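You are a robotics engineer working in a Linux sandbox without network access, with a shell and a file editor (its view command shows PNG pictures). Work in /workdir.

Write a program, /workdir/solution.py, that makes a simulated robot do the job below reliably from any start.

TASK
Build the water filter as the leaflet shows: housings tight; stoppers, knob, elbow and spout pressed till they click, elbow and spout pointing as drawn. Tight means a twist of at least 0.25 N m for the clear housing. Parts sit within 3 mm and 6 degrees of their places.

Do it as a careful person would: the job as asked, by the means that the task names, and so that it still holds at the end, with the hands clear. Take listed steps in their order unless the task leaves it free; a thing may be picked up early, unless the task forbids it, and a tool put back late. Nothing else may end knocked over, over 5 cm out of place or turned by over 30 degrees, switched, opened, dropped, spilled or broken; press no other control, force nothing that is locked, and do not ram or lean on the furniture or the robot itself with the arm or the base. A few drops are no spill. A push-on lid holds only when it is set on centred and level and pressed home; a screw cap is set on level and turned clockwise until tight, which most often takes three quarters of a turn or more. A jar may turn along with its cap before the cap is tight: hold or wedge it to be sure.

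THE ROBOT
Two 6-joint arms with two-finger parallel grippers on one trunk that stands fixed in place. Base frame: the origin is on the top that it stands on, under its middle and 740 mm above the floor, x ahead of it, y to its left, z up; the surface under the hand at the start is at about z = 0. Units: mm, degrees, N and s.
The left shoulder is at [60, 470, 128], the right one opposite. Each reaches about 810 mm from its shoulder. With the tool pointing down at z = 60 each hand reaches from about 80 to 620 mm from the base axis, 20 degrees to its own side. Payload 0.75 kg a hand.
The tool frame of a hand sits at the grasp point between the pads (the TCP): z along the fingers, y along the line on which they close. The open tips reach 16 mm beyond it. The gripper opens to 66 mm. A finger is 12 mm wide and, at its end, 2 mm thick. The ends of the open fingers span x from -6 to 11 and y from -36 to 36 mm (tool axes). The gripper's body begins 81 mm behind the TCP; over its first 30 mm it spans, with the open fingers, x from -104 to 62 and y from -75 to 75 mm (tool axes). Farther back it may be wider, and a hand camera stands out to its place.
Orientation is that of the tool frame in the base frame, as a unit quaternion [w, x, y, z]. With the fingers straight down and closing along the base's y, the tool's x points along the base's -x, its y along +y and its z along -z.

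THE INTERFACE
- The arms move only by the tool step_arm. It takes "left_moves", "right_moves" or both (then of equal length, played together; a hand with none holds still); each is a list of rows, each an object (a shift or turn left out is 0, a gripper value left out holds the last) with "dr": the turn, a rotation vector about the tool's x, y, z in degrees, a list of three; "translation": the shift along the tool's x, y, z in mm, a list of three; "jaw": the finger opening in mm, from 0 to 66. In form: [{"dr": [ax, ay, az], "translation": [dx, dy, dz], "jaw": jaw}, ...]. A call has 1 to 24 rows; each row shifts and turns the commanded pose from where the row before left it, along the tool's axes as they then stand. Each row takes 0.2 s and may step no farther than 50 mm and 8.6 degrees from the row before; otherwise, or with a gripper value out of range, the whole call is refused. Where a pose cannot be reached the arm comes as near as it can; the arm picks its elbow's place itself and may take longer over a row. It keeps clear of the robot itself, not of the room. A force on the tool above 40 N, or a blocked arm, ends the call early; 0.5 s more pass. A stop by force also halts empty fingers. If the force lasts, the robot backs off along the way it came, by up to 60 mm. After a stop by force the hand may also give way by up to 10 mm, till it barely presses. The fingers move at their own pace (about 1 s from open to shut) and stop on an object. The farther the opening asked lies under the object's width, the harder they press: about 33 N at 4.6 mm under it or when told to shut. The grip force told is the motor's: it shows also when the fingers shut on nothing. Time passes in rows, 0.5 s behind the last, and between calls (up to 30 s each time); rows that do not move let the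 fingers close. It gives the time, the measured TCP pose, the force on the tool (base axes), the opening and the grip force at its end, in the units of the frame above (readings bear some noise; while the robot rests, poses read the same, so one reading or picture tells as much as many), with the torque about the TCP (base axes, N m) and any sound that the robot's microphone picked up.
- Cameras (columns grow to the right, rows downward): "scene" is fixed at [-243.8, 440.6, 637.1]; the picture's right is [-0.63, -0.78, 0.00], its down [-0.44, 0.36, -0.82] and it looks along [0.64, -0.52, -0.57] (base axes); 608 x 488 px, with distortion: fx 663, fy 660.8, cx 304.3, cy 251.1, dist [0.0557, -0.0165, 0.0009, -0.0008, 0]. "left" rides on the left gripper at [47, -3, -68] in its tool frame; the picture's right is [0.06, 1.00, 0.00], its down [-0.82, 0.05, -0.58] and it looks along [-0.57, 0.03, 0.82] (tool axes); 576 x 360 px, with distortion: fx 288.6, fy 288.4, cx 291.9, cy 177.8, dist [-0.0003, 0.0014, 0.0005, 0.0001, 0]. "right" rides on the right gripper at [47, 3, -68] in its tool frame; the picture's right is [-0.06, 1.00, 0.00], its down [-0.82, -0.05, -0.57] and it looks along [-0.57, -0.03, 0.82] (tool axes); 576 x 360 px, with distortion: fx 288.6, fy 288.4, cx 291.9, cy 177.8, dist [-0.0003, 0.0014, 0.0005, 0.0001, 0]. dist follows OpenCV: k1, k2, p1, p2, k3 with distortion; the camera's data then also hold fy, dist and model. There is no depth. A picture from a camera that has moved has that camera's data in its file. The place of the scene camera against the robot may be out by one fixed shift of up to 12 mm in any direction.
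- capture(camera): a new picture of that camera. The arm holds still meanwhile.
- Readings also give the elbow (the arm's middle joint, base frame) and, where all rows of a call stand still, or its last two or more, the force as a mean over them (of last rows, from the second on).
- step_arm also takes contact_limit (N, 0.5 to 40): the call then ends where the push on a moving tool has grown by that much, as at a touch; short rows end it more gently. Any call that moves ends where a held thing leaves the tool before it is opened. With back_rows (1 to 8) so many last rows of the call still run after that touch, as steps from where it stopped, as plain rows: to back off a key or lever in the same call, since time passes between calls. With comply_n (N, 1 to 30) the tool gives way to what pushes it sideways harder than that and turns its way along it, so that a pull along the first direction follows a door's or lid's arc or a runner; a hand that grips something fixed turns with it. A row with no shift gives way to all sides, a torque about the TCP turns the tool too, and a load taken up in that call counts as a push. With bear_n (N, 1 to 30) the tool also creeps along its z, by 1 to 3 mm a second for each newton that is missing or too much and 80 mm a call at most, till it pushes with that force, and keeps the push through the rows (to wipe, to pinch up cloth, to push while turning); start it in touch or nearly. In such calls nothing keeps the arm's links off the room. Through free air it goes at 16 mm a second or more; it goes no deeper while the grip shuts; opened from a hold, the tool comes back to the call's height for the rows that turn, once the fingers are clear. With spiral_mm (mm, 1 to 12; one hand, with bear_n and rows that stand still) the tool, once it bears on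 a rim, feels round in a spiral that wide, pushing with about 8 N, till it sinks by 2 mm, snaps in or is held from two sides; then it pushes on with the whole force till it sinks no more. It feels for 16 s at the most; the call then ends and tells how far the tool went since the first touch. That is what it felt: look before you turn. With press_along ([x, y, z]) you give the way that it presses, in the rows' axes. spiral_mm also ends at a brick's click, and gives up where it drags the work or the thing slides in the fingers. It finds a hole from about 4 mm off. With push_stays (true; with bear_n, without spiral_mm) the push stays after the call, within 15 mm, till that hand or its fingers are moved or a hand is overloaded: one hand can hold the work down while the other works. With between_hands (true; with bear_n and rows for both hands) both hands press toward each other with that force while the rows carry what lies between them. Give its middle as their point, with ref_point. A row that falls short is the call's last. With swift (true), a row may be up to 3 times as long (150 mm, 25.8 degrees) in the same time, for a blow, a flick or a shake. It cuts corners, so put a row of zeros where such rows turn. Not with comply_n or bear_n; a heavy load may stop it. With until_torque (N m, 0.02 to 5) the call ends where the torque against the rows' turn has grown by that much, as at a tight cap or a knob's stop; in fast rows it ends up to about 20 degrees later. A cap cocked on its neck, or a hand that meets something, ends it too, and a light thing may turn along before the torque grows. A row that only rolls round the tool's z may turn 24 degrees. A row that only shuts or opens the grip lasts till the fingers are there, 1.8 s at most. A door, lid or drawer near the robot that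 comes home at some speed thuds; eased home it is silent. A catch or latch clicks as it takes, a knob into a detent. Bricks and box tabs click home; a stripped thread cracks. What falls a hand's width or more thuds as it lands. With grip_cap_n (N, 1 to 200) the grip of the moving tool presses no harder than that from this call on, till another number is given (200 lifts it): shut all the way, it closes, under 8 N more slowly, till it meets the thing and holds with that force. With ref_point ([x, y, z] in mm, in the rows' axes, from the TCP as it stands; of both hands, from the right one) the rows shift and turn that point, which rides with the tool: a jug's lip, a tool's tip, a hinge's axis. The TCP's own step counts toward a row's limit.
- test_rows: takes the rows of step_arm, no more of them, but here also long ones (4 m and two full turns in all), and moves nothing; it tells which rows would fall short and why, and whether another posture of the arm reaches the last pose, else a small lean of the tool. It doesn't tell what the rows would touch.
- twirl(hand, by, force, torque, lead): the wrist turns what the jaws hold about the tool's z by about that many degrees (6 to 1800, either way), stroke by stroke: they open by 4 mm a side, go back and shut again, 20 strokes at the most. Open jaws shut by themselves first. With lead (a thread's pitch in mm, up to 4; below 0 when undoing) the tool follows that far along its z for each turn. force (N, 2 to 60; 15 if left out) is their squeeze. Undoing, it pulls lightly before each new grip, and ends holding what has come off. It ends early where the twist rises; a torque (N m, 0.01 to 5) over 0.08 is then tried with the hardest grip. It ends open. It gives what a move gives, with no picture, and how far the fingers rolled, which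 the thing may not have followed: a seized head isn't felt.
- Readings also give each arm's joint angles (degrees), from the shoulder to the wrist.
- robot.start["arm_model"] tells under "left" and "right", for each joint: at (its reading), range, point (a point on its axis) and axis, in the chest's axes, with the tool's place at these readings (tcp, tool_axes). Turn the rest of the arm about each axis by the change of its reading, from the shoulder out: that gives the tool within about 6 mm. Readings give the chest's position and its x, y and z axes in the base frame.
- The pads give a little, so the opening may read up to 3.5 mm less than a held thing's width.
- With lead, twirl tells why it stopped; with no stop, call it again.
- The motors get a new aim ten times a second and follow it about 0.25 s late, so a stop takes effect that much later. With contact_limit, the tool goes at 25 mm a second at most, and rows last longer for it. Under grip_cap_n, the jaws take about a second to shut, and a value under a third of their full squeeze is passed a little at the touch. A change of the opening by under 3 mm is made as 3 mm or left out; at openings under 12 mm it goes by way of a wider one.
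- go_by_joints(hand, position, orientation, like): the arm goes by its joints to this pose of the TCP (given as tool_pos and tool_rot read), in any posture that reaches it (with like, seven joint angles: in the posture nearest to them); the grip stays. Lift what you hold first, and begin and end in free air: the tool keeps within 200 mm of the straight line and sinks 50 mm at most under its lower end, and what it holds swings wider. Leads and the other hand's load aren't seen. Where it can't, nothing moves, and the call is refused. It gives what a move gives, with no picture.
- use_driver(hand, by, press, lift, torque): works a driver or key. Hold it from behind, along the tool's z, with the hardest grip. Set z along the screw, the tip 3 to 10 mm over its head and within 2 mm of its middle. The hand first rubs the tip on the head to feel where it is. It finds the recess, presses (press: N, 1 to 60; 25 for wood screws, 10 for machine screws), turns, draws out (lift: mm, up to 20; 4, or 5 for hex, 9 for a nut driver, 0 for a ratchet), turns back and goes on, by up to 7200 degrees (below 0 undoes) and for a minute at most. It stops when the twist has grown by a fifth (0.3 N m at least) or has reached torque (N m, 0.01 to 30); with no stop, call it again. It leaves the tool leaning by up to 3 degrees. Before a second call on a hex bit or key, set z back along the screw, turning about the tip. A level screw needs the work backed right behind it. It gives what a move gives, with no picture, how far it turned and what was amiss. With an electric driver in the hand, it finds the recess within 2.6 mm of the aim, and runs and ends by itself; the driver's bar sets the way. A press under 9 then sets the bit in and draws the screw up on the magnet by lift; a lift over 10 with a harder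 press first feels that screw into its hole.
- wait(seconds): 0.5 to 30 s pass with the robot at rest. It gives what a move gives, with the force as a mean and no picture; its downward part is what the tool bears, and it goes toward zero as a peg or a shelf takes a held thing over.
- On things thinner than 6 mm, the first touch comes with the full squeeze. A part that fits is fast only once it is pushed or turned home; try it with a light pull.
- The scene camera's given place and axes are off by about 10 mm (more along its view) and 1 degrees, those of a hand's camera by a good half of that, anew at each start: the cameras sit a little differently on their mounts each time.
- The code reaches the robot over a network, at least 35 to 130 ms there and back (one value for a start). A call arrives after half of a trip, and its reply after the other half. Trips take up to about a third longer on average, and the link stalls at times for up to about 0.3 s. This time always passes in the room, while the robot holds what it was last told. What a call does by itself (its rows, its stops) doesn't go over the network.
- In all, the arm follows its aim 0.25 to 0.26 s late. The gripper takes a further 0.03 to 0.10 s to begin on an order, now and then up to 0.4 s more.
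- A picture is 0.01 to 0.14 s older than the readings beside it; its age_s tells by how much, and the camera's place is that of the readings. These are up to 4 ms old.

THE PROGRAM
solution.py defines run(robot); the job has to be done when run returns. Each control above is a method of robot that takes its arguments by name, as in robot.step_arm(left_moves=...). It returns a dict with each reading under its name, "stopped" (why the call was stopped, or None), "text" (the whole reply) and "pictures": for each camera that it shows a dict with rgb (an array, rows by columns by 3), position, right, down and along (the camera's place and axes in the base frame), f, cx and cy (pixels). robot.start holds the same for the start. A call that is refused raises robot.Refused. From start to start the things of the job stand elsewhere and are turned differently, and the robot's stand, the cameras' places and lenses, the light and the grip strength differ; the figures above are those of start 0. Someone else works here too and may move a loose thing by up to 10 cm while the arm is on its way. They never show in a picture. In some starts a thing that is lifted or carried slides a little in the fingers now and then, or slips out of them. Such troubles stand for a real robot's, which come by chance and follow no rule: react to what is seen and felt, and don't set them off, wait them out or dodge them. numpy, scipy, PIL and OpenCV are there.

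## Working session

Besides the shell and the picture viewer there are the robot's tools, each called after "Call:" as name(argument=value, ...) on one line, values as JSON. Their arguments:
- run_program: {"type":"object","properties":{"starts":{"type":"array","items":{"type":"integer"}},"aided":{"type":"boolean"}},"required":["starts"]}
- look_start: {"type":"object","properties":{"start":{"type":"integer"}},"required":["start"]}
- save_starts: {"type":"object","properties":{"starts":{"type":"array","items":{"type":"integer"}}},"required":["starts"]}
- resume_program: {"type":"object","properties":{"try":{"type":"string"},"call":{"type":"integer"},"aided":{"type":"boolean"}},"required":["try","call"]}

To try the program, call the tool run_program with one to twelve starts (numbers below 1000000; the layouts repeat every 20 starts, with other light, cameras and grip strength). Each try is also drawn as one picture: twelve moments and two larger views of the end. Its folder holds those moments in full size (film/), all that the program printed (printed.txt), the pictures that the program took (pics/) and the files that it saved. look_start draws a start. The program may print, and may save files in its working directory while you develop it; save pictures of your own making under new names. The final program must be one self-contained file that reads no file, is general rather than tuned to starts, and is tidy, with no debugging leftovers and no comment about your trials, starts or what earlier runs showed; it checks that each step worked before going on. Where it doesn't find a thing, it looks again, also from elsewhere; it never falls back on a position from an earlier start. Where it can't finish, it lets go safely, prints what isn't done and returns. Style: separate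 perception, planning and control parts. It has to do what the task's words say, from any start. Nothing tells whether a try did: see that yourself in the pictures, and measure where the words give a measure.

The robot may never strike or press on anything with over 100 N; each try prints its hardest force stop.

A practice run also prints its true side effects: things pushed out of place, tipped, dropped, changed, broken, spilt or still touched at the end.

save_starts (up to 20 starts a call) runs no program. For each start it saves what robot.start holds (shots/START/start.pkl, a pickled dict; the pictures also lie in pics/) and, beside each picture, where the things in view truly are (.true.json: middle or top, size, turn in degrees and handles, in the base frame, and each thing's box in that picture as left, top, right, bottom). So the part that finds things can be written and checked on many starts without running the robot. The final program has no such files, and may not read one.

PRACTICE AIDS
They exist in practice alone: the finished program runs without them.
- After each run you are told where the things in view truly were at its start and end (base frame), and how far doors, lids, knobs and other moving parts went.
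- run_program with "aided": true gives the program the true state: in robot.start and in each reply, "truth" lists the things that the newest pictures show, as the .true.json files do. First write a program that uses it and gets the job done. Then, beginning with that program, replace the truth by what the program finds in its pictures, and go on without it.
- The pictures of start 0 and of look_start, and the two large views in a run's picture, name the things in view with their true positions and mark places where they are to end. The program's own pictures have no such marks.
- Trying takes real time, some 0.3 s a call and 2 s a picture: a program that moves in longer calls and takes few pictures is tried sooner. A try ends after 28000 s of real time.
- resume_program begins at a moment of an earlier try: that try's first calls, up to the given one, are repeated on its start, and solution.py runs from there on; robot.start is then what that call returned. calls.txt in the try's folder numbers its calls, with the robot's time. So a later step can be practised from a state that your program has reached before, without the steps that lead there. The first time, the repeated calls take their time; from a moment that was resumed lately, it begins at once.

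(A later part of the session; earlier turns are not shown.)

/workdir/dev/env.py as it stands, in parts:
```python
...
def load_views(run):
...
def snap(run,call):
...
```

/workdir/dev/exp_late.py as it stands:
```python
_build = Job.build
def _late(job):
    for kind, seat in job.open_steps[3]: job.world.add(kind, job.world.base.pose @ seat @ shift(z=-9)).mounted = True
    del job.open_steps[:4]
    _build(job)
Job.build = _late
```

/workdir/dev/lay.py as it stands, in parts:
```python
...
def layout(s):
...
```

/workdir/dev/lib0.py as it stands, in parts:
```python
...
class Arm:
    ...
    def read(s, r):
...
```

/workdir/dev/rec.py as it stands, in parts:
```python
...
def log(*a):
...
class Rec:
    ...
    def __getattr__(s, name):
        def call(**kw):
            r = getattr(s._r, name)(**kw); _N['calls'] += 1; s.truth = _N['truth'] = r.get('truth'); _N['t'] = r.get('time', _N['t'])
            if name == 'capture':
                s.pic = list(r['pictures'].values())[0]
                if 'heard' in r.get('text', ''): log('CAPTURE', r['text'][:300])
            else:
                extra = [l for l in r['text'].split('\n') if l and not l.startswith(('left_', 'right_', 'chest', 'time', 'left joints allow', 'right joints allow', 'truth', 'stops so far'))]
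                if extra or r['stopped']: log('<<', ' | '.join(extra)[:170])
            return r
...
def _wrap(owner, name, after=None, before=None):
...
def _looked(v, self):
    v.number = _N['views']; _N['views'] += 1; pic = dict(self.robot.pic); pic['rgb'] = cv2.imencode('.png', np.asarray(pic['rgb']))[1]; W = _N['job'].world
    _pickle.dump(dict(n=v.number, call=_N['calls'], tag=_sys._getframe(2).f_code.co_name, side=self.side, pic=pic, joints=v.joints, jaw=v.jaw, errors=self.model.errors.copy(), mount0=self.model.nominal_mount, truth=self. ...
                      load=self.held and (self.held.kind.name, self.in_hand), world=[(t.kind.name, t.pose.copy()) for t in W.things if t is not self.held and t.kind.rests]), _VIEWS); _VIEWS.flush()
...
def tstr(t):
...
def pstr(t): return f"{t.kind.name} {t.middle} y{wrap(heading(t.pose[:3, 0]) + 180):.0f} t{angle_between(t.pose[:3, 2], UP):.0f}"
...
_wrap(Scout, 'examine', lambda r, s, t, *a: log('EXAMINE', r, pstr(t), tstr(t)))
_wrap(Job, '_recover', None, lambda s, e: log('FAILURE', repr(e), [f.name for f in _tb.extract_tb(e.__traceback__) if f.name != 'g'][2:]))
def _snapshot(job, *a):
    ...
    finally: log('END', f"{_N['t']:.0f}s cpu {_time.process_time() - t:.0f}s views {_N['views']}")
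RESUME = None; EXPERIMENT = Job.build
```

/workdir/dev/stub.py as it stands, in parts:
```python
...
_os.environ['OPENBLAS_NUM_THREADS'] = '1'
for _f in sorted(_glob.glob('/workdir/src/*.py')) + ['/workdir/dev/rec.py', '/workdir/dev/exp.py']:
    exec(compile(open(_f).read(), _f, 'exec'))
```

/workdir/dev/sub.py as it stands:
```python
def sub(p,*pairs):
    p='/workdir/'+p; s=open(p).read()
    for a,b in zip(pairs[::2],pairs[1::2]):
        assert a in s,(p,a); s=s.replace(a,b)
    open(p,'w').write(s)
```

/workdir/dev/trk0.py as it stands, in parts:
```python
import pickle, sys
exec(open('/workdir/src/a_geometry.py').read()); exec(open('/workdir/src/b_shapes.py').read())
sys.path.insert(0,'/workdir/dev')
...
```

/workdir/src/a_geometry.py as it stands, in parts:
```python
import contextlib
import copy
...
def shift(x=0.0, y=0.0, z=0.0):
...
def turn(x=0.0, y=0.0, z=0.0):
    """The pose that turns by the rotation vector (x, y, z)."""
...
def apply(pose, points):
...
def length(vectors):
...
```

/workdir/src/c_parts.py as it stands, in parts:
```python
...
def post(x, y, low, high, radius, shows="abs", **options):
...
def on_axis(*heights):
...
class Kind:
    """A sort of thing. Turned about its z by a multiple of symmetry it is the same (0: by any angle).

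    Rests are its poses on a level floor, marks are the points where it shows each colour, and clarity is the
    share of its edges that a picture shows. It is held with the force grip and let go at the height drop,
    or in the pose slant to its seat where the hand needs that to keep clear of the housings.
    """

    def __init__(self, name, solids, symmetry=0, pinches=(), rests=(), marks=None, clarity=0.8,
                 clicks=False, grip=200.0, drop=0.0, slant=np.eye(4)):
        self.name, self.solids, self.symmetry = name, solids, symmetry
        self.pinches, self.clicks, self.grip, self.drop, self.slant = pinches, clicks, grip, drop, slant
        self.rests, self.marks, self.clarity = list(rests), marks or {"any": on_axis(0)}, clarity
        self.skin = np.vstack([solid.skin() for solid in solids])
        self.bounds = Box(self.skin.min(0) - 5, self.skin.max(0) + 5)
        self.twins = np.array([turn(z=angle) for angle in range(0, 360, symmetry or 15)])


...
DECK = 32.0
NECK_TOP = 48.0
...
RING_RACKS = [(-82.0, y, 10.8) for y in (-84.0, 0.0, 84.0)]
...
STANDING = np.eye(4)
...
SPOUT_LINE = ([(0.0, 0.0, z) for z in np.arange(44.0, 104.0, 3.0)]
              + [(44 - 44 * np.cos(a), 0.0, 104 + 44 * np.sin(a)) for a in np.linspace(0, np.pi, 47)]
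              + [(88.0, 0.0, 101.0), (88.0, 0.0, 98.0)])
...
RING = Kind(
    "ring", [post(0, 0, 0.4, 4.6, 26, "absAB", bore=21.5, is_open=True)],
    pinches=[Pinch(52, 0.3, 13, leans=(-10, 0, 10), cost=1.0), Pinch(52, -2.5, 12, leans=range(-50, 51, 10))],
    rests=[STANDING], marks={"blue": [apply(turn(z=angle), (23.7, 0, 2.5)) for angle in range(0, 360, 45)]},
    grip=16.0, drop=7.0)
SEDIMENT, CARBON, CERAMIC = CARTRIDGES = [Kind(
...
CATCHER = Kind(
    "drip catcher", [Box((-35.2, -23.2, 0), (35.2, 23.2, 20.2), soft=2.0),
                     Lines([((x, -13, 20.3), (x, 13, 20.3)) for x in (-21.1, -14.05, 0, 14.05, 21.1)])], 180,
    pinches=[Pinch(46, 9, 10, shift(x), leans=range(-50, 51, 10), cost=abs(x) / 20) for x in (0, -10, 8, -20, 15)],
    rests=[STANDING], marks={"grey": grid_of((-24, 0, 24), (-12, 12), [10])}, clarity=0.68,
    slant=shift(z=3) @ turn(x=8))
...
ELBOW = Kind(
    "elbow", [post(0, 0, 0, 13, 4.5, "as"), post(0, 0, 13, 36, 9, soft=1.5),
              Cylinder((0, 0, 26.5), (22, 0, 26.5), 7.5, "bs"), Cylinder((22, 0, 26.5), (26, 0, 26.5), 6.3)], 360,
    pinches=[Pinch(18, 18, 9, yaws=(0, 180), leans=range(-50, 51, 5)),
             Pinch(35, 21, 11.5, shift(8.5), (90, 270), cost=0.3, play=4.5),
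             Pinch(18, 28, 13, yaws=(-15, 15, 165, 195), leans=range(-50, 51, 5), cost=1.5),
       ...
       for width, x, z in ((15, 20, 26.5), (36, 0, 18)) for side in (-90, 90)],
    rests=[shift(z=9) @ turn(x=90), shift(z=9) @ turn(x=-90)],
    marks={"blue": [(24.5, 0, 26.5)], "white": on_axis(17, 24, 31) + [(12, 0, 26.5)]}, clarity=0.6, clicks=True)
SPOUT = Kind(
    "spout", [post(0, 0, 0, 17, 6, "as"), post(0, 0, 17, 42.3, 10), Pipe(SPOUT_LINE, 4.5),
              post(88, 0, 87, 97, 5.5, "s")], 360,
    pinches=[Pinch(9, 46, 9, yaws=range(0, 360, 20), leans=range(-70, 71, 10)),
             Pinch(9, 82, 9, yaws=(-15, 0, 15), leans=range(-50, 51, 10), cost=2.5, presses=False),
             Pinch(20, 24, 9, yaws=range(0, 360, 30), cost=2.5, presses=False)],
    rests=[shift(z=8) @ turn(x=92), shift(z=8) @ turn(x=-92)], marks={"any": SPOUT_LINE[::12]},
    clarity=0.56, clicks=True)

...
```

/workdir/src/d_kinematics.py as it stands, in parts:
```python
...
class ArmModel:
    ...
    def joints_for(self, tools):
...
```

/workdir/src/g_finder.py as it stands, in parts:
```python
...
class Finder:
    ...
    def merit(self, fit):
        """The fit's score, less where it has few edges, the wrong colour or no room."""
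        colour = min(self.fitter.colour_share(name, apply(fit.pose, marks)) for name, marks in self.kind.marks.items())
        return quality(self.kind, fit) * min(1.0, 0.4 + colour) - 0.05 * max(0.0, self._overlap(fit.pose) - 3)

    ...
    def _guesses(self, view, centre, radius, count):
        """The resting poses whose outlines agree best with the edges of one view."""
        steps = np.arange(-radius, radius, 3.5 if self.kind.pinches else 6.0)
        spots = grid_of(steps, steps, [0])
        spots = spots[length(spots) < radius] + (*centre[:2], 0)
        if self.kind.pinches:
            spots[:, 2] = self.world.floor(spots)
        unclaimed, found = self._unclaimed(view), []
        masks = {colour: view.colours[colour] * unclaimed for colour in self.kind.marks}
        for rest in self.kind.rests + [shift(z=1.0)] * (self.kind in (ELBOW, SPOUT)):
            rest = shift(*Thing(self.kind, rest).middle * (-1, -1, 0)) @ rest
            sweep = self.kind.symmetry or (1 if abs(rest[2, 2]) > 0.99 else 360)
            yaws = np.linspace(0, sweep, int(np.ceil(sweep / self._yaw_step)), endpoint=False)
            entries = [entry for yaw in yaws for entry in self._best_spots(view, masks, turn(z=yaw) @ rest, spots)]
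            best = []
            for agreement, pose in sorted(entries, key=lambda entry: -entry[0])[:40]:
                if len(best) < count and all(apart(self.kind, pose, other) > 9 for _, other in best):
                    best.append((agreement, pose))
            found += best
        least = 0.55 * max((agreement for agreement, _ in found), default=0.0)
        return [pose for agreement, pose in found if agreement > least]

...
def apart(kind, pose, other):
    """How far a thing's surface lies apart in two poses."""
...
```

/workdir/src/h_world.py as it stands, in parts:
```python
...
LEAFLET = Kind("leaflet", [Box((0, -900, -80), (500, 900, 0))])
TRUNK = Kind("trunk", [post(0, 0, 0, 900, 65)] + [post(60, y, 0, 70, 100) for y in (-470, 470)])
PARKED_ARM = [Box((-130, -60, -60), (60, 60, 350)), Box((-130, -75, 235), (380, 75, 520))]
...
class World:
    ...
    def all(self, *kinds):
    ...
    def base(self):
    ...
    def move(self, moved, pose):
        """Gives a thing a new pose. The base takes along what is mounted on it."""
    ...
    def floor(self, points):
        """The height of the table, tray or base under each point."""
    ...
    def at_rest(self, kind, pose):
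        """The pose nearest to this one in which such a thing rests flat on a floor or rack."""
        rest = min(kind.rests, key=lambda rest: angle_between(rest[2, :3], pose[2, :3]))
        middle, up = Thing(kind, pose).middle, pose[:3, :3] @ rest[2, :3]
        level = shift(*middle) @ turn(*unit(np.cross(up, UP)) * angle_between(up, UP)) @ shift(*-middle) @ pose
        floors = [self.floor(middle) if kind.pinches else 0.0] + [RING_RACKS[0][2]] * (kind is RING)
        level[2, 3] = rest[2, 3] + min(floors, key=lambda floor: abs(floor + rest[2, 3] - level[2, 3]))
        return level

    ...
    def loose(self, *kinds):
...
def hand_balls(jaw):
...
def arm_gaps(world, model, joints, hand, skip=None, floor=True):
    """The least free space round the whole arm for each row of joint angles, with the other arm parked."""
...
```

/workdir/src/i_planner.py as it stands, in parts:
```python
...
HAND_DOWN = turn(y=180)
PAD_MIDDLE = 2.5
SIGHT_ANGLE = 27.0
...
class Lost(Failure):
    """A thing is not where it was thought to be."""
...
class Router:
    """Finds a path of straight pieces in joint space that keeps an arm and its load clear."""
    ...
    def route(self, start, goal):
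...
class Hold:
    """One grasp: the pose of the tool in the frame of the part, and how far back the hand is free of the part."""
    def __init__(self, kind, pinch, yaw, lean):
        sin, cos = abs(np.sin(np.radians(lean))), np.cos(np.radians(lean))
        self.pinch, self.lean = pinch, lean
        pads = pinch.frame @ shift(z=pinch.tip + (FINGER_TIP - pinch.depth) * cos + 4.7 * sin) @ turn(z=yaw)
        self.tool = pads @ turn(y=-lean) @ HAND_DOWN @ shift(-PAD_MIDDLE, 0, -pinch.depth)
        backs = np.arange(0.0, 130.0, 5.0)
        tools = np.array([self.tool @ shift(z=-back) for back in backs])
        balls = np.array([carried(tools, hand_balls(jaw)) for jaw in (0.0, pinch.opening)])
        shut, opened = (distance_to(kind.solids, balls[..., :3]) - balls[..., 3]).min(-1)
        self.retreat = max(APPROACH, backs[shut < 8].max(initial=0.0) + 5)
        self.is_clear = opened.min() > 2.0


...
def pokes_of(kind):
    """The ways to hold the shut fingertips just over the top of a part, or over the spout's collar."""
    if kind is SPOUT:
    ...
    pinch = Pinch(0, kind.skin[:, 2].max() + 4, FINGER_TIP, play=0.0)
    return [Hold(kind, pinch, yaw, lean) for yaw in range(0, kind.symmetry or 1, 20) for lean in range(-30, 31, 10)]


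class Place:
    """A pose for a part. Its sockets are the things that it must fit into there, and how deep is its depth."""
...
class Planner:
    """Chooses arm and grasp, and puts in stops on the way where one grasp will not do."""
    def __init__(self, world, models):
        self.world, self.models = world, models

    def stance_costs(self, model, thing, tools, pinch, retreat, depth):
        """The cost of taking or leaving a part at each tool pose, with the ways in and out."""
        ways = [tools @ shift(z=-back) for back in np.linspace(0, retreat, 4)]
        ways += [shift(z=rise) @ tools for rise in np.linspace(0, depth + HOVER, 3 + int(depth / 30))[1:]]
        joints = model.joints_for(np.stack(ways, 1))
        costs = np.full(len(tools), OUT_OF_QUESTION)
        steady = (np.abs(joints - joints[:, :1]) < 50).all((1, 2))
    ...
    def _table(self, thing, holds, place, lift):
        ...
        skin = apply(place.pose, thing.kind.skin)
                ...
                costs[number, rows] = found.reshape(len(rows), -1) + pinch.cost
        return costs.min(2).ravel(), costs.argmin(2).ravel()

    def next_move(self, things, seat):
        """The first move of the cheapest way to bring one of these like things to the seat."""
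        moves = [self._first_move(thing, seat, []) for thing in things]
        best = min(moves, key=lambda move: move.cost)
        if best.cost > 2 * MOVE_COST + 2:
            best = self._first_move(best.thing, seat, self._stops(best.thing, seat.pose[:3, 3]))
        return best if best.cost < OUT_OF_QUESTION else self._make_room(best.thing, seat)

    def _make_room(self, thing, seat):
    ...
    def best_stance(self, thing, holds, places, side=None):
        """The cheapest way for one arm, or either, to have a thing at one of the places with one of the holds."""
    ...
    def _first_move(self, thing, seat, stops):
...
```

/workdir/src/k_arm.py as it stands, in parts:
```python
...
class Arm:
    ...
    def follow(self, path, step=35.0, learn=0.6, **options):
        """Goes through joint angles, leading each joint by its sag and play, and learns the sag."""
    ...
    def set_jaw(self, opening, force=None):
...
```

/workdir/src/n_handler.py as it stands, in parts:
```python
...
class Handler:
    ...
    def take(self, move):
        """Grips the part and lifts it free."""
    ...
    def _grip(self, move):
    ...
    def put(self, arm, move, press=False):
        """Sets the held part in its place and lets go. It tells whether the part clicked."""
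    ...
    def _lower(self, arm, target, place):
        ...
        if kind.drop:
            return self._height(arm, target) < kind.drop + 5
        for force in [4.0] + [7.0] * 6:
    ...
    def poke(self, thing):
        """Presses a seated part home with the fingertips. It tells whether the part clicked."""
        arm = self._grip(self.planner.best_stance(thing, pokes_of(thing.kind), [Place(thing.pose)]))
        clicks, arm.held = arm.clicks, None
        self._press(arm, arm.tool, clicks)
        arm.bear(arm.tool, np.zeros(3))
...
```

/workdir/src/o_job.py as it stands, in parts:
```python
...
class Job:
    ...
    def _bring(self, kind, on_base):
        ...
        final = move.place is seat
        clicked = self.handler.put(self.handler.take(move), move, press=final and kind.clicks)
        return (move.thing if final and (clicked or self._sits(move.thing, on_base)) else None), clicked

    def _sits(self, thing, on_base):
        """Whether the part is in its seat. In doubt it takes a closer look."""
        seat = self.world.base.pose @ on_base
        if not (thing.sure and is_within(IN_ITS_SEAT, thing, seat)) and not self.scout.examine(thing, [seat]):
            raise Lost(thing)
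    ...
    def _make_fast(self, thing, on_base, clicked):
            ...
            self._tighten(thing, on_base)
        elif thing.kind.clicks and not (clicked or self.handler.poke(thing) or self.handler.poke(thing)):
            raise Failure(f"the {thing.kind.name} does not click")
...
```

```bash
cd /workdir && sed -n '/^class Contour/,/^class FingerFitter/p' src/e_vision.py; ls runs/024*/ runs/029*/ runs/030*/ | head -60 | tr '\n' ' '
```

```text
class Contour:
    """The edges that a shape at some pose should show in one view, and how they move with the pose."""

    def __init__(self, view, points, tangents, in_camera):
        self.view = view
        self.pixels = view.project(apply(in_camera, points))
        ahead = unit(view.project(apply(in_camera, points + 0.05 * tangents)) - self.pixels)
        self.normals = np.column_stack([-ahead[:, 1], ahead[:, 0]])
        moves = [np.broadcast_to(axis, points.shape) for axis in np.eye(3)]
        moves += [np.radians(np.cross(axis, points)) for axis in np.eye(3)]
        moved = view.project(apply(in_camera, points + 0.01 * np.array(moves)))
        self.motion = np.moveaxis(moved - self.pixels, 0, -1) / 0.01
        self.slope = np.einsum("ni,nik->nk", self.normals, self.motion)

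    def match(self, moves, blur, whole):
        """The summed agreement with the picture's edges after each of many small moves."""
        pixels = self.pixels + (moves @ self.motion.reshape(-1, 6).T).reshape(len(moves), -1, 2)
        x, y = self.normals.T
        values = sample(self.view.edge_field(blur, whole), pixels)
        return values.reshape(len(moves), -1) @ np.column_stack([x * x - y * y, 2 * x * y]).ravel()


class Fit:
    """A fitted pose, the share of its edges that the pictures bear out, and the evidence for it."""

    def __init__(self, pose, score=0.0, count=0, information=None, pull=None):
        self.pose, self.score, self.count = pose, score, count
        self.information, self.pull = information, pull


class Fitter:
    """Finds the pose of one shape in some views. Blockers are things that may hide it."""

    def __init__(self, views, solids, blockers=(), in_hand=False):
        self.views, self.solids, self.blockers, self.in_hand = views, solids, blockers, in_hand

    def contours(self, pose, pixel_step):
        found = []
        for view in self.views:
            in_camera = inverse(view.pose) @ pose
            eye = inverse(in_camera)[:3, 3]
            distance = max(60.0, min(solid.distance(eye) for solid in self.solids))
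            points, tangents = outline_of(self.solids, eye, distance * pixel_step / view.focal[0])
            seen = self._visible(view, apply(pose, points)) if len(points) else []
            if np.sum(seen) >= 6:
                found.append(Contour(view, points[seen], tangents[seen], in_camera))
        return found

    def _visible(self, view, points):
        local = apply(inverse(view.pose), points)
        pixels = view.project(local)
        seen = sample(view.past_fingers if self.in_hand else view.free, pixels) > 0.99
        if self.in_hand:
            between = np.abs(apply(inverse(view.tool), points)[:, 1]) < view.jaw / 2 - 0.5
            seen |= between & (sample(view.inside, pixels) > 0.99)
        seen &= local[:, 2] > 15
        seen[seen] = ~behind(self.blockers, view.pose[:3, 3], points[seen])
        return seen

    def colour_share(self, colour, points):
        """The share of these points that show this colour, where they are in sight."""
        shown = [value for view in self.views
                 for value in sample(view.colours[colour], view.pixels(points))[self._visible(view, points)]]
        return (sum(shown) + 0.1) / (len(shown) + 0.1)

    def fit(self, guess, covariance, tries=3):
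        """The best fit near a guess; the covariance is that of the guess, in its own frame."""
        starts = [(np.zeros(6), 3.0)] + self._starts(guess, covariance, tries)
        fits = [self.refine(guess @ from_vector(move), guess, covariance, reach) for move, reach in starts]

        def merit(fit):
            move = to_vector(inverse(guess) @ fit.pose)
            return fit.score * fit.count / (fit.count + 10) - 0.004 * move @ np.linalg.solve(covariance, move)

        return max(fits, key=merit)

    def fit_nearest(self, guess, covariances):
        """The fit under the first covariance, unless a later and wider one bears out clearly more edges."""
        best = self.fit(guess, covariances[0], 1)
        for covariance in covariances[1:]:
            if best.score < 0.8:
                fit = self.fit(guess, covariance)
                if fit.score > best.score + 0.1 and fit.score * fit.count > best.score * best.count + 12:
                    best = fit
        return best

    def _starts(self, guess, covariance, tries):
        """Promising moves away from the guess, by a random search that narrows down."""
        contours = self.contours(guess, 7.0) if tries else []
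        if not contours:
            return []
        motion = np.vstack([contour.motion.reshape(-1, 6) for contour in contours])
        metric = 2 * motion.T @ motion / len(motion)
        doubt = np.sqrt(np.trace(metric @ covariance))
        random, root = np.random.default_rng(0), np.linalg.cholesky(covariance)
        moves = random.normal(size=(int(np.clip(100 * doubt, 300, 5000)), 6)) @ root.T
        moves[0] = 0
        blurs = [4.0, 4.0, 2.0, 2.0] if doubt > 12 else [2.0, 2.0, 1.2]
        for level, blur in enumerate(blurs):
            if level:
                nudges = random.normal(size=(len(moves), 120, 6)) @ root.T * 0.45 ** level
                nudges[:, 0] = 0
                moves = (moves[:, None] + nudges).reshape(-1, 6)
            merit = sum(contour.match(moves, blur, self.in_hand) for contour in contours)
            moves = distinct_best(moves, merit, metric, 1.5 * blur, 3 * tries)
        return [(move, min(3 + 0.2 * doubt, 10)) for move in moves[:tries]]

    def refine(self, pose, guess, covariance, reach=3.0):
        """Draws the contour onto the nearest edges, by robust least squares."""
        stiffness = np.linalg.inv(covariance)
        for reach in np.geomspace(reach, 1.8, 5 if reach > 4.5 else 3):
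            contours = self.contours(pose, 3.0)
            if not contours:
                return Fit(guess)
            edges = [c.view.find_edges(c.pixels, c.normals, round(2 * reach) / 2, self.in_hand) for c in contours]
            offsets, strengths = (np.concatenate(column) for column in zip(*edges))
            slope = np.vstack([contour.slope for contour in contours])
            home, move = to_vector(inverse(pose) @ guess), np.zeros(6)
            for _ in range(4):
                weights = strengths / (1 + ((offsets - slope @ move) / (0.3 * reach)) ** 2) ** 1.5
                information, pull = slope.T @ (weights[:, None] * slope), slope.T @ (weights * offsets)
                move = np.linalg.solve(information + stiffness, pull + stiffness @ home)
            pose = pose @ from_vector(move)
        borne_out = np.minimum(strengths * 5, 1) * np.exp(-0.5 * ((offsets - slope @ move) / 0.9) ** 2)
        return Fit(pose, float(borne_out.mean()), len(offsets), information, pull - information @ move)


def behind(things, eye, points):
    """Which of the points are hidden from the eye by one of these things."""
    hidden = np.zeros(len(points), bool)
    for thing in things:
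        back = inverse(thing.pose)
        local_eye, local = apply(back, eye), apply(back, points)
        near = thing.kind.bounds.blocks(local_eye, local, 0.0)
        if near.any():
            hidden[near] |= hidden_by(thing.kind.solids, local_eye, local[near], 0.3)
    return hidden


def distinct_best(moves, merit, metric, gap, count):
    """The best few moves that lie at least gap pixels from one another."""
    moves, chosen = moves[np.argsort(-merit)], []
    while len(moves) and len(chosen) < count:
        chosen.append(moves[0])
        apart = moves - moves[0]
        moves = moves[((apart @ metric) * apart).sum(1) > gap ** 2]
    return np.array(chosen)


def spread_about(frame, pose, spreads):
    """The covariance, in the pose's frame, of independent spreads along and about another frame's axes."""
    carry = carry_motion(inverse(pose) @ frame)
    return carry @ np.diag(np.square(spreads)) @ carry.T


class FingerFitter(Fitter):
runs/024_start11/: calls.txt film.png log.txt printed.txt solution.py state.pkl views.pkl  runs/029_start0/: calls.txt film.png log.txt printed.txt snaps.pkl solution.py  runs/029_start1/: calls.txt film.png log.txt printed.txt snaps.pkl solution.py views.pkl  runs/030_start0/: calls.txt film.png log.txt printed.txt snaps.pkl solution.py views.pkl  runs/030_start3/: calls.txt film.png log.txt printed.txt snaps.pkl solution.py views.pkl  runs/030_start8/: calls.txt film.png log.txt printed.txt snaps.pkl solution.py views.pkl 
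```

```bash
cd /workdir && for r in 031_start18 032_start38; do grep -B5 -A8 "left the tool" runs/$r/log.txt | grep -A12 "MOVE orange" | cut -c1-165 | head -13; echo; done; grep -B5 -A8 "left the tool" runs/032_start34/log.txt | cut -c1-165
```

```text
[274] MOVE orange cartridge [195.2  -5.7  45.5] y-120 t0 right w33 lean0 cost6.1 -> [ 426.2 -224.2   48.7] d0.0,16.0 482s
[278]   track v48 q1.11 n413 [-0.3 -1.   0.3] [ 0.1 -0.1 -0. ]
[286]   grip jaw 33.1 32.5 off [-0.2  0.1  0.7] TRUE [191.  -8.  45.] y-119.0 t0
[288] << stopped in row 5 (right hand): the held thing left the tool; the commanded pose is now the measured one
[288] FAILURE Lost('the orange cartridge is not where it was') ['put', 'travel', 'follow', 'drive', 'send']
[295]   find v51 r200.0 orange cartridge ['1.07  [265.8  45.   16.7] y-97 t90']
[303]   find v54 r30 orange cartridge ['1.00  [266.3  45.4  16.9] y83 t90']
[303] EXAMINE True orange cartridge [266.3  45.4  16.9] y83 t90 TRUE [262.  43.  17.] y-7.0 t90
[303] MOVE orange cartridge [266.3  45.4  16.9] y83 t90 left w33 lean60 cost15.3 -> [135.  55.   0.] d0.0,0.0 532s
[307]   track v55 q1.11 n161 [-0.4  0.4  1.4] [-0.   0.  -0.1]
[311]   grip jaw 32.2 33.4 off [ 0.9 -0.4  1.4] TRUE [262.  43.  17.] y-7.0 t90
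[316]   inhand v56 q1.09 n186 [-0.3  0.2 -1.6] [-0.1 -0.5  0. ]
--

[255] MOVE orange cartridge [195.4  -4.4  45.6] y-120 t0 right w33 lean0 cost6.1 -> [ 426.  -223.3   48.7] d0.0,16.0 448s
[259]   track v41 q1.05 n460 [ 0.7 -1.   0.4] [ 0.3 -0.4  0. ]
[264]   grip jaw 33.1 33.1 off [ 0.5 -0.1  0.5] TRUE [192.  -6.  45.] y-119.0 t0
[266] << stopped in row 5 (right hand): the held thing left the tool; the commanded pose is now the measured one
[266] FAILURE Lost('the orange cartridge is not where it was') ['_bring', 'put', 'travel', 'follow', 'drive', 'send']
[273]   find v44 r200.0 orange cartridge ['0.95  [216.4   8.5  44.7] y-180 t0']
[281]   find v47 r30 orange cartridge ['0.98  [216.4   8.   44.8] y180 t0']
[281] EXAMINE True orange cartridge [216.4   8.   44.8] y180 t0 TRUE [212.   6.  45.] y155.0 t0
[281] MOVE orange cartridge [216.4   8.   44.8] y180 t0 right w33 lean0 cost6.1 -> [ 426.  -223.3   48.7] d0.0,16.0 496s
[285]   track v48 q1.04 n469 [ 0.  -1.2  0.8] [ 0.  -0.2  0. ]
[291]   grip jaw 33.1 33.2 off [-0.5  0.2  0.2] TRUE [213.   7.  45.] y155.0 t0
[296]   inhand v49 q0.97 n617 [ 0.1 -0.3 -0.1] [ 0.   0.1 -0. ]

[419] << right hand out of reach, approached as far as the arm can: row 1 (row 1: the arm can't take that pose from this posture; short by 0.0 mm and 3.0 degrees)
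[421] SCREWED 1105.12
[421] MOVE housing [ 501.2 -501.3   72.1] y180 t0 right w48.5 lean0 cost6.3 -> [ 313.2 -197.1   46. ] d0.0,104.0 702s
[425]   track v54 q1.10 n365 [-1.   0.9  0.5] [ 0.1  0.2 -0. ]
[430]   grip jaw 49.9 33.0 off [ 0.9  0.  -0. ] TRUE [ 496. -500.   72.] y-90.0 t0
[432] << stopped in row 4 (right hand): the held thing left the tool; the commanded pose is now the measured one
[432] FAILURE Lost('the housing is not where it was') ['_bring', 'put', 'travel', 'follow', 'drive', 'send']
[439]   find v57 r200.0 housing ['1.15  [ 484.7 -449.4   73.6] y-180 t1']
[446]   find v60 r30 housing ['1.18  [ 484.8 -449.2   73.3] y-180 t1']
[446] EXAMINE True housing [ 484.8 -449.2   73.3] y-180 t1 TRUE [ 480. -448.   72.] y-100.0 t0
[446] MOVE housing [ 484.8 -449.2   73.3] y-180 t1 right w48.5 lean0 cost6.3 -> [ 313.2 -197.1   46. ] d0.0,104.0 749s
[451]   track v61 q1.32 n466 [-1.5 -1.8 -1.3] [-0.8  0.6 -0.1]
[455]   grip jaw 50.3 33.1 off [-0.6  0.3  1.4] TRUE [ 480. -448.   72.] y-100.0 t0
[459]   inhand v62 q0.95 n746 [-2.4 -3.7  1.4] [-2.   1.1 -0. ]
```

```bash
cd /workdir && cat > /tmp/e.py <<'E'
exec(open('/workdir/dev/sub.py').read())
sub('src/c_parts.py',
'''    Rests are its poses on a level floor, marks are the points where it shows each colour, and clarity is the
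    share of its edges that a picture shows. It is held with the force grip and let go at the height drop,
    or in the pose slant to its seat where the hand needs that to keep clear of the housings.
''','''    Rests are its poses on a level floor and perches those on a rack or neck. Marks are the points where it shows
    each colour, and clarity is the share of its edges that a picture shows. It is held with the force grip and
    let go at the height drop, or in the pose slant to its seat where the hand needs that to pass the housings.
''',
'rests=(), marks=None','rests=(), perches=(), marks=None',
'''        self.rests, self.marks, self.clarity = list(rests), marks or {"any": on_axis(0)}, clarity
''','''        self.rests, self.perches = list(rests), list(perches)
        self.marks, self.clarity = marks or {"any": on_axis(0)}, clarity
''',
'''    rests=[STANDING], marks={"blue": [apply(turn(z=angle), (23.7, 0, 2.5)) for angle in range(0, 360, 45)]},
    grip=16.0, drop=7.0)''','''    rests=[STANDING], perches=[shift(z=NECK_TOP - DECK)],
    marks={"blue": [apply(turn(z=angle), (23.7, 0, 2.5)) for angle in range(0, 360, 45)]}, grip=16.0, drop=7.0)''',
'''shift(z=9) @ turn(x=-90)],
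''','''shift(z=9) @ turn(x=-90)], perches=[shift(z=1)],
''',
'''shift(z=8) @ turn(x=-92)], marks={"any": SPOUT_LINE[::12]},
    clarity=0.56''','''shift(z=8) @ turn(x=-92)], perches=[shift(z=1)],
    marks={"any": SPOUT_LINE[::12]}, clarity=0.56''')
sub('src/g_finder.py','self.kind.rests + [shift(z=1.0)] * (self.kind in (ELBOW, SPOUT))','self.kind.rests + self.kind.perches',
'''        """The fit's score, less where it has few edges, the wrong colour or no room."""
''','''        """The fit's score, less where it has few edges, the wrong colour or no room; none for a known thing."""
        known = [thing for thing in self.world.all(self.kind) if thing is not self.sought]
        if any(apart(self.kind, fit.pose, thing.pose) < 7 for thing in known):
            return 0.0
''')
sub('src/h_world.py','[RING_RACKS[0][2]] * (kind is RING)','[RING_RACKS[0][2], NECK_TOP] * (kind is RING)',
'post(60, y, 0, 70, 100)','post(60, y, 0, 95, 125)')
sub('src/i_planner.py',
'''    return [Hold(kind, pinch, yaw, lean) for yaw in range(0, kind.symmetry or 1, 20) for lean in range(-30, 31, 10)]
''','''    holds = [Hold(kind, pinch, yaw, lean) for yaw in range(0, kind.symmetry or 1, 20) for lean in range(-30, 31, 10)]
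    for hold in holds:
        hold.tool = hold.tool @ shift(-0.8 * PAD_HALF * np.sign(hold.lean))
    return holds
''','''"""The ways to hold the shut fingertips just over the top of a part, or over the spout's collar."""''',
'''"""The ways to hold the shut fingers with their lowest edge just over a part's top, or over the spout's collar."""''',
'PAD_MIDDLE = 2.5','PAD_MIDDLE, PAD_HALF = 2.5, 4.7','cos + 4.7 * sin','cos + PAD_HALF * sin',
'''        self.world, self.models = world, models

    def stance_costs''','''        self.world, self.models = world, models
        self.shunned = collections.Counter()

    def shun(self, move):
        """Makes the grasp of a move that has failed dearer, so that another one is tried."""
        self.shunned[move.thing, move.side, move.hold] += 3.0

    def stance_costs''',
'''        return costs.min(2).ravel(), costs.argmin(2).ravel()
''','''        dislikes = [[self.shunned[thing, model.side, hold] for hold in holds] for model in self.models]
        return (costs.min(2) + dislikes).ravel(), costs.argmin(2).ravel()
''',
'''        """The first move of the cheapest way to bring one of these like things to the seat."""
        moves = [self._first_move(thing, seat, []) for thing in things]
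''','''        """The first move of the cheapest way to bring one of these like things to the seat.

        Those that have fallen on the base go first, as they may lie in the way.
        """
        fallen = [thing for thing in things if self.world.floor(thing.middle) == DECK]
        moves = [self._first_move(thing, seat, []) for thing in fallen or things]
''')
sub('src/n_handler.py','< kind.drop + 5','< kind.drop + 7',
'''        arm = self._grip(self.planner.best_stance(thing, pokes_of(thing.kind), [Place(thing.pose)]))
        clicks, arm.held = arm.clicks, None
''','''        move = self.planner.best_stance(thing, pokes_of(thing.kind), [Place(thing.pose)])
        self.planner.shun(move)
        arm = self._grip(move)
        clicks, arm.held = arm.clicks, None
''')
sub('src/o_job.py','''        clicked = self.handler.put(self.handler.take(move), move, press=final and kind.clicks)
''','''        try:
            clicked = self.handler.put(self.handler.take(move), move, press=final and kind.clicks)
        except Failure as failure:
            if not isinstance(failure, Lost):
                self.planner.shun(move)
            raise
''','''not (clicked or self.handler.poke(thing) or self.handler.poke(thing)):''','''not (clicked or any(self.handler.poke(thing) for _ in range(3))):''')
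sub('src/a_geometry.py','import contextlib','import collections\nimport contextlib')
E
python /tmp/e.py; head -22 src/a_geometry.py; cat > /tmp/t.py <<'E'
exec(open('/workdir/dev/env.py').read())
W,M,steps,A=snap('032_start32',599); P=Planner(W,M)
t=W.loose(CATCHER)[0]; seat=Place(W.base.pose@steps[4][0][1]@CATCHER.slant,[W.base])
m=P.next_move([t],seat); model=M[m.side=='right']; print(m.cost,m.hold.lean,model.joints_for(m.start@m.hold.tool),m.end[:3,3])
print(arm_gaps(W,model,PARKED,hand_balls(66)))
E
python /tmp/t.py; python - <<'E'
exec(open('/workdir/dev/env.py').read())
D=load_views('024_start11'); print(len(D),[(d['n'],d['call'],d['tag']) for d in D[-8:]], list(D[-1]))
E
```

```text
import collections
import contextlib
import copy
import functools

import cv2
import numpy as np
from scipy.linalg import block_diag
from scipy.sparse.csgraph import dijkstra
from scipy.spatial.transform import Rotation

# =============================================================================
# Geometry. A pose is a 4 x 4 matrix; lengths are in mm and angles in degrees.
# =============================================================================

UP = np.array([0.0, 0.0, 1.0])


def shift(x=0.0, y=0.0, z=0.0):
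    pose = np.eye(4)
    pose[:3, 3] = x, y, z
    return pose
19.066332576956487 30 [ 20.63 -18.48 157.85 -39.85  15.02  59.76] [ 135. -245.    0.]
30.0
1 [(0, 8, 'gate')] ['n', 'call', 'tag', 'side', 'pic', 'joints', 'jaw', 'errors', 'mount0', 'truth', 'load']
```

```bash
cd /workdir && cat > dev/exp_drop.py <<'E'
# practice only: lets parts fall on purpose, to exercise the search and the regrasps
_travel = Rig.travel; _DROPPED = set(); _RNG = np.random.default_rng()
def _dropping(self, arm, joints):
    t = arm.held
    if t and t not in _DROPPED and _sys._getframe(1).f_code.co_name == 'put' and _RNG.random() < P_DROP:
        _DROPPED.add(t)
        stop = Router(self.world, arm.model, arm.balls, t).route(arm.goal, joints)[0]
        way = length((stop - arm.goal) * (9, 7, 6, 3, 4, 1.8))
        arm.follow([arm.goal + (stop - arm.goal) * min(1, _RNG.uniform(0, 1) ** 2 * 350 / way)], 40.0)
        arm.held = None; t.pose = arm.tool @ arm.in_hand; log('DROP', pstr(t))
        arm.set_jaw(min(66, arm.jaw + 14))
        t.pose[2, 3] -= apply(t.pose, t.kind.skin)[:, 2].min()
        raise Lost(t)
    return _travel(self, arm, joints)
Rig.travel = _dropping
E
python - <<'E'
exec(open('/workdir/dev/sub.py').read())
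sub('dev/rec.py',"            r = getattr(s._r, name)(**kw); _N","            if _N['calls'] > MAX_CALLS: raise RuntimeError('too many calls')\n            r = getattr(s._r, name)(**kw); _N",
"RESUME = None;","MAX_CALLS = 1700; RESUME = None;",
"_wrap(Job, '_recover', None,","_wrap(Scout, 'search', None, lambda s, t: log('SEARCH', pstr(t), tstr(t)))\n_wrap(Job, '_recover', None,",
"cv2.imencode('.png', np.asarray(pic['rgb']))[1]","cv2.imencode('.jpg', np.asarray(pic['rgb']), [cv2.IMWRITE_JPEG_QUALITY, 98, cv2.IMWRITE_JPEG_SAMPLING_FACTOR, cv2.IMWRITE_JPEG_SAMPLING_FACTOR_444])[1]")
E
(cat dev/exp_late.py dev/exp_drop.py; echo "P_DROP = 0.8; MAX_CALLS = 900") > dev/exp.py; python -c "
import cv2; print(cv2.__version__, cv2.IMWRITE_JPEG_SAMPLING_FACTOR_444)"
```

```text
4.12.0 1118481
```

Call:
run_program(starts=[26,31,33,36,39,25], aided=true)

```text
start 26: the program ran to its end; ended at 590 s after 328 calls; force stops 0; side effects: none; picture: runs/033_start26/film.png
truly, at the start (base frame, mm): filter base middle [282.0, -28.0, 33.0], turned 7.0 degrees; seal ring middle [266.0, 374.0, 14.0], turned -90.0 degrees; sediment cartridge middle [443.0, 206.0, 49.0], turned -90.0 degrees; seal ring middle [266.0, 290.0, 14.0], turned -90.0 degrees; carbon cartridge middle [443.0, 374.0, 49.0], turned -90.0 degrees; seal ring middle [266.0, 206.0, 14.0], turned -90.0 degrees; ceramic cartridge middle [443.0, 290.0, 49.0], turned -90.0 degrees; drip catcher middle [285.0, -413.0, 14.0], turned 144.0 degrees; green stopper middle [363.0, 374.0, 13.0], turned -90.0 degrees; clear housing middle [446.0, -266.0, 72.0], turned -90.0 degrees; green stopper middle [363.0, 290.0, 13.0], turned -90.0 degrees; clear housing middle [446.0, -350.0, 72.0],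 turned -90.0 degrees; green stopper middle [384.0, 225.0, 13.0], turned -143.0 degrees; clear housing middle [446.0, -434.0, 72.0], turned -90.0 degrees; inlet elbow middle [327.0, -292.0, 12.0], turned -113.0 degrees; valve knob middle [298.0, -249.0, 13.0], turned -155.0 degrees
truly, at the end (base frame, mm): filter base middle [282.0, -28.0, 33.0], turned 7.0 degrees; seal ring middle [266.0, 374.0, 14.0], turned -90.0 degrees; sediment cartridge middle [443.0, 206.0, 49.0], turned -90.0 degrees; seal ring middle [266.0, 290.0, 14.0], turned -90.0 degrees; carbon cartridge middle [443.0, 374.0, 49.0], turned -90.0 degrees; seal ring middle [266.0, 206.0, 14.0], turned -90.0 degrees; ceramic cartridge middle [443.0, 290.0, 49.0], turned -90.0 degrees; drip catcher middle [316.0, -69.0, 42.0], turned 7.0 degrees; green stopper middle [363.0, 374.0, 13.0], turned -90.0 degrees; clear housing middle [445.0, -266.0, 72.0], turned -90.0 degrees; green stopper middle [363.0, 290.0, 13.0], turned -90.0 degrees; clear housing middle [446.0, -350.0, 72.0], turned -90.0 degrees; green stopper middle [384.0, 225.0, 13.0], turned -143.0 degrees; clear housing middle [446.0, -434.0, 72.0], turned -90.0 degrees; inlet elbow middle [161.0, -86.0, 52.0], turned 6.0 degrees; valve knob middle [235.0, -78.0, 46.0], turned 34.0 degrees

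start 31: the program ran to its end; ended at 1610 s after 901 calls; force stops 2, the hardest at 40 N; side effects: filter spout is still touched; picture: runs/033_start31/film.png
truly, at the start (base frame, mm): filter base middle [293.0, 7.0, 33.0], turned 26.0 degrees; seal ring middle [266.0, 374.0, 14.0], turned -90.0 degrees; sediment cartridge middle [443.0, 206.0, 49.0], turned -90.0 degrees; seal ring middle [266.0, 290.0, 14.0], turned -90.0 degrees; seal ring middle [266.0, 206.0, 14.0], turned -90.0 degrees; ceramic cartridge middle [443.0, 290.0, 49.0], turned -90.0 degrees; drip catcher middle [263.0, -390.0, 14.0], turned -90.0 degrees; green stopper middle [363.0, 374.0, 13.0], turned -90.0 degrees; clear housing middle [446.0, -266.0, 72.0], turned -90.0 degrees; green stopper middle [334.0, 327.0, 13.0], turned 64.0 degrees; clear housing middle [446.0, -350.0, 72.0], turned -90.0 degrees; green stopper middle [331.0, 231.0, 13.0], turned -13.0 degrees; clear housing middle [446.0, -434.0, 72.0], turned -90.0 degrees; inlet elbow middle [353.0, -245.0, 12.0], turned 6.0 degrees; valve knob middle [298.0, -312.0, 13.0], turned 121.0 degrees; spout middle [360.0, -394.0, 80.0], turned -90.0 degrees
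truly, at the end (base frame, mm): filter base middle [293.0, 7.0, 33.0], turned 26.0 degrees; seal ring middle [266.0, 374.0, 14.0], turned -90.0 degrees; sediment cartridge middle [443.0, 206.0, 49.0], turned -90.0 degrees; seal ring middle [266.0, 290.0, 14.0], turned -90.0 degrees; carbon cartridge middle [443.0, 374.0, 49.0], turned -90.0 degrees; seal ring middle [266.0, 206.0, 14.0], turned -90.0 degrees; ceramic cartridge middle [443.0, 290.0, 49.0], turned -90.0 degrees; drip catcher middle [338.0, -21.0, 42.0], turned -155.0 degrees; green stopper middle [363.0, 374.0, 13.0], turned -90.0 degrees; clear housing middle [462.0, -271.0, 72.0], turned -92.0 degrees; green stopper middle [334.0, 327.0, 13.0], turned 64.0 degrees; clear housing middle [460.0, -353.0, 72.0], turned -92.0 degrees; green stopper middle [331.0, 231.0, 13.0], turned -13.0 degrees; clear housing middle [429.0, -408.0, 30.0], turned -150.0 degrees; inlet elbow middle [198.0, -88.0, 52.0], turned 27.0 degrees; valve knob middle [265.0, -56.0, 46.0], turned -46.0 degrees
dev: exception

start 33: the program ran to its end; ended at 982 s after 571 calls; force stops 0; side effects: none; picture: runs/033_start33/film.png
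truly, at the start (base frame, mm): filter base middle [355.0, -145.0, 33.0], turned 173.0 degrees; seal ring middle [299.0, 319.0, 14.0], turned -87.0 degrees; sediment cartridge middle [485.0, 161.0, 49.0], turned -87.0 degrees; seal ring middle [303.0, 235.0, 14.0], turned -87.0 degrees; carbon cartridge middle [475.0, 329.0, 49.0], turned -87.0 degrees; seal ring middle [308.0, 152.0, 14.0], turned -87.0 degrees; ceramic cartridge middle [480.0, 245.0, 49.0], turned -87.0 degrees; drip catcher middle [313.0, -440.0, 14.0], turned -90.0 degrees; green stopper middle [396.0, 325.0, 13.0], turned -87.0 degrees; clear housing middle [496.0, -316.0, 72.0], turned -90.0 degrees; green stopper middle [421.0, 208.0, 13.0], turned 97.0 degrees; clear housing middle [496.0, -400.0, 72.0], turned -90.0 degrees; green stopper middle [395.0, 125.0, 13.0], turned 91.0 degrees; clear housing middle [496.0, -484.0, 72.0], turned -90.0 degrees; inlet elbow middle [353.0, -369.0, 12.0], turned 39.0 degrees; valve knob middle [416.0, -315.0, 13.0], turned 120.0 degrees
truly, at the end (base frame, mm): filter base middle [355.0, -146.0, 33.0], turned 173.0 degrees; seal ring middle [299.0, 319.0, 14.0], turned -87.0 degrees; sediment cartridge middle [485.0, 161.0, 49.0], turned -87.0 degrees; seal ring middle [303.0, 235.0, 14.0], turned -87.0 degrees; carbon cartridge middle [475.0, 329.0, 49.0], turned -87.0 degrees; seal ring middle [308.0, 152.0, 14.0], turned -87.0 degrees; ceramic cartridge middle [480.0, 245.0, 49.0], turned -87.0 degrees; drip catcher middle [330.0, -98.0, 42.0], turned -7.0 degrees; green stopper middle [396.0, 325.0, 13.0], turned -87.0 degrees; clear housing middle [115.0, 56.0, 68.0], turned -4.0 degrees; green stopper middle [421.0, 208.0, 13.0], turned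 97.0 degrees; clear housing middle [490.0, -402.0, 72.0], turned -90.0 degrees; green stopper middle [395.0, 125.0, 13.0], turned 91.0 degrees; clear housing middle [490.0, -486.0, 72.0], turned -90.0 degrees; inlet elbow middle [486.0, -116.0, 52.0], turned 173.0 degrees; valve knob middle [412.0, -108.0, 46.0], turned -7.0 degrees

start 36: the program ran to its end; ended at 650 s after 383 calls; force stops 0; side effects: none; picture: runs/033_start36/film.png
truly, at the start (base frame, mm): filter base middle [322.0, -82.0, 33.0], turned 156.0 degrees; seal ring middle [299.0, 317.0, 14.0], turned -87.0 degrees; sediment cartridge middle [485.0, 158.0, 49.0], turned -87.0 degrees; seal ring middle [304.0, 233.0, 14.0], turned -87.0 degrees; carbon cartridge middle [476.0, 326.0, 49.0], turned -87.0 degrees; seal ring middle [308.0, 149.0, 14.0], turned -87.0 degrees; ceramic cartridge middle [480.0, 242.0, 49.0], turned -87.0 degrees; drip catcher middle [313.0, -440.0, 14.0], turned -90.0 degrees; green stopper middle [396.0, 322.0, 13.0], turned -87.0 degrees; clear housing middle [496.0, -316.0, 72.0], turned -90.0 degrees; green stopper middle [431.0, 259.0, 13.0], turned -67.0 degrees; green stopper middle [411.0, 197.0, 13.0], turned -71.0 degrees; clear housing middle [496.0, -484.0, 72.0], turned -90.0 degrees; inlet elbow middle [380.0, -318.0, 12.0], turned -179.0 degrees; valve knob middle [305.0, -304.0, 13.0], turned 83.0 degrees; spout middle [410.0, -444.0, 80.0], turned -90.0 degrees
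truly, at the end (base frame, mm): filter base middle [322.0, -82.0, 33.0], turned 156.0 degrees; seal ring middle [299.0, 317.0, 14.0], turned -87.0 degrees; sediment cartridge middle [485.0, 158.0, 49.0], turned -87.0 degrees; seal ring middle [304.0, 233.0, 14.0], turned -87.0 degrees; carbon cartridge middle [476.0, 326.0, 49.0], turned -87.0 degrees; seal ring middle [308.0, 149.0, 14.0], turned -87.0 degrees; ceramic cartridge middle [480.0, 242.0, 49.0], turned -87.0 degrees; drip catcher middle [313.0, -29.0, 42.0], turned -24.0 degrees; green stopper middle [396.0, 322.0, 13.0], turned -87.0 degrees; clear housing middle [494.0, -315.0, 72.0], turned -90.0 degrees; green stopper middle [431.0, 259.0, 13.0], turned -67.0 degrees; clear housing middle [494.0, -399.0, 72.0], turned -90.0 degrees; green stopper middle [411.0, 197.0, 13.0], turned -71.0 degrees; clear housing middle [494.0, -483.0, 72.0], turned -90.0 degrees; inlet elbow middle [455.0, -94.0, 52.0], turned 156.0 degrees; valve knob middle [387.0, -63.0, 46.0], turned 83.0 degrees

start 39: the program ran to its end; ended at 1585 s after 718 calls; force stops 0; side effects: none; picture: runs/033_start39/film.png
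truly, at the start (base frame, mm): filter base middle [297.0, -82.0, 33.0], turned -165.0 degrees; seal ring middle [266.0, 274.0, 14.0], turned -90.0 degrees; sediment cartridge middle [443.0, 106.0, 49.0], turned -90.0 degrees; seal ring middle [266.0, 190.0, 14.0], turned -90.0 degrees; carbon cartridge middle [443.0, 274.0, 49.0], turned -90.0 degrees; seal ring middle [266.0, 106.0, 14.0], turned -90.0 degrees; ceramic cartridge middle [443.0, 190.0, 49.0], turned -90.0 degrees; drip catcher middle [257.0, -451.0, 14.0], turned 71.0 degrees; green stopper middle [363.0, 274.0, 13.0], turned -90.0 degrees; clear housing middle [446.0, -366.0, 72.0], turned -90.0 degrees; green stopper middle [361.0, 82.0, 13.0], turned -60.0 degrees; clear housing middle [446.0, -450.0, 72.0], turned -90.0 degrees; green stopper middle [320.0, 203.0, 13.0], turned 163.0 degrees; clear housing middle [446.0, -534.0, 72.0], turned -90.0 degrees; inlet elbow middle [398.0, -341.0, 12.0], turned -93.0 degrees; valve knob middle [297.0, -339.0, 13.0], turned 123.0 degrees
truly, at the end (base frame, mm): filter base middle [297.0, -82.0, 33.0], turned -165.0 degrees; seal ring middle [266.0, 274.0, 14.0], turned -90.0 degrees; sediment cartridge middle [443.0, 106.0, 49.0], turned -90.0 degrees; seal ring middle [266.0, 190.0, 14.0], turned -90.0 degrees; carbon cartridge middle [443.0, 274.0, 49.0], turned -90.0 degrees; seal ring middle [266.0, 106.0, 14.0], turned -90.0 degrees; ceramic cartridge middle [443.0, 190.0, 49.0], turned -90.0 degrees; drip catcher middle [257.0, -47.0, 42.0], turned 15.0 degrees; green stopper middle [363.0, 274.0, 13.0], turned -90.0 degrees; clear housing middle [441.0, -367.0, 72.0], turned -90.0 degrees; green stopper middle [361.0, 82.0, 13.0], turned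 -60.0 degrees; clear housing middle [441.0, -450.0, 72.0], turned -90.0 degrees; green stopper middle [320.0, 203.0, 13.0], turned 163.0 degrees; clear housing middle [441.0, -535.0, 72.0], turned -90.0 degrees; inlet elbow middle [408.0, -8.0, 52.0], turned -167.0 degrees; valve knob middle [336.0, -26.0, 46.0], turned 170.0 degrees
Stopped: the spout is lost. Not mounted: spout.

start 25: the program ran to its end; ended at 374 s after 210 calls; force stops 0; side effects: none; picture: runs/033_start25/film.png
truly, at the start (base frame, mm): filter base middle [309.0, -67.0, 33.0], turned 5.0 degrees; seal ring middle [316.0, 324.0, 14.0], turned -90.0 degrees; sediment cartridge middle [493.0, 156.0, 49.0], turned -90.0 degrees; seal ring middle [316.0, 240.0, 14.0], turned -90.0 degrees; carbon cartridge middle [493.0, 324.0, 49.0], turned -90.0 degrees; seal ring middle [316.0, 156.0, 14.0], turned -90.0 degrees; ceramic cartridge middle [493.0, 240.0, 49.0], turned -90.0 degrees; drip catcher middle [313.0, -455.0, 14.0], turned 139.0 degrees; green stopper middle [413.0, 324.0, 13.0], turned -90.0 degrees; clear housing middle [496.0, -316.0, 72.0], turned -90.0 degrees; green stopper middle [393.0, 91.0, 12.0], turned 176.0 degrees; clear housing middle [496.0, -400.0, 72.0], turned -90.0 degrees; green stopper middle [390.0, 198.0, 13.0], turned 164.0 degrees; clear housing middle [496.0, -484.0, 72.0], turned -90.0 degrees; inlet elbow middle [393.0, -322.0, 24.0], turned -90.0 degrees; valve knob middle [347.0, -333.0, 13.0], turned 7.0 degrees
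truly, at the end (base frame, mm): filter base middle [308.0, -68.0, 33.0], turned 5.0 degrees; seal ring middle [316.0, 324.0, 14.0], turned -90.0 degrees; sediment cartridge middle [493.0, 156.0, 49.0], turned -90.0 degrees; seal ring middle [316.0, 240.0, 14.0], turned -90.0 degrees; carbon cartridge middle [493.0, 324.0, 49.0], turned -90.0 degrees; seal ring middle [316.0, 156.0, 14.0], turned -90.0 degrees; ceramic cartridge middle [493.0, 240.0, 49.0], turned -90.0 degrees; drip catcher middle [341.0, -109.0, 42.0], turned 5.0 degrees; green stopper middle [413.0, 324.0, 13.0], turned -90.0 degrees; clear housing middle [495.0, -316.0, 72.0], turned -89.0 degrees; green stopper middle [393.0, 91.0, 12.0], turned 176.0 degrees; clear housing middle [495.0, -400.0, 72.0], turned -90.0 degrees; green stopper middle [390.0, 198.0, 13.0], turned 164.0 degrees; clear housing middle [496.0, -484.0, 72.0], turned -90.0 degrees; inlet elbow middle [186.0, -123.0, 52.0], turned 6.0 degrees; valve knob middle [260.0, -116.0, 46.0], turned 89.0 degrees
```

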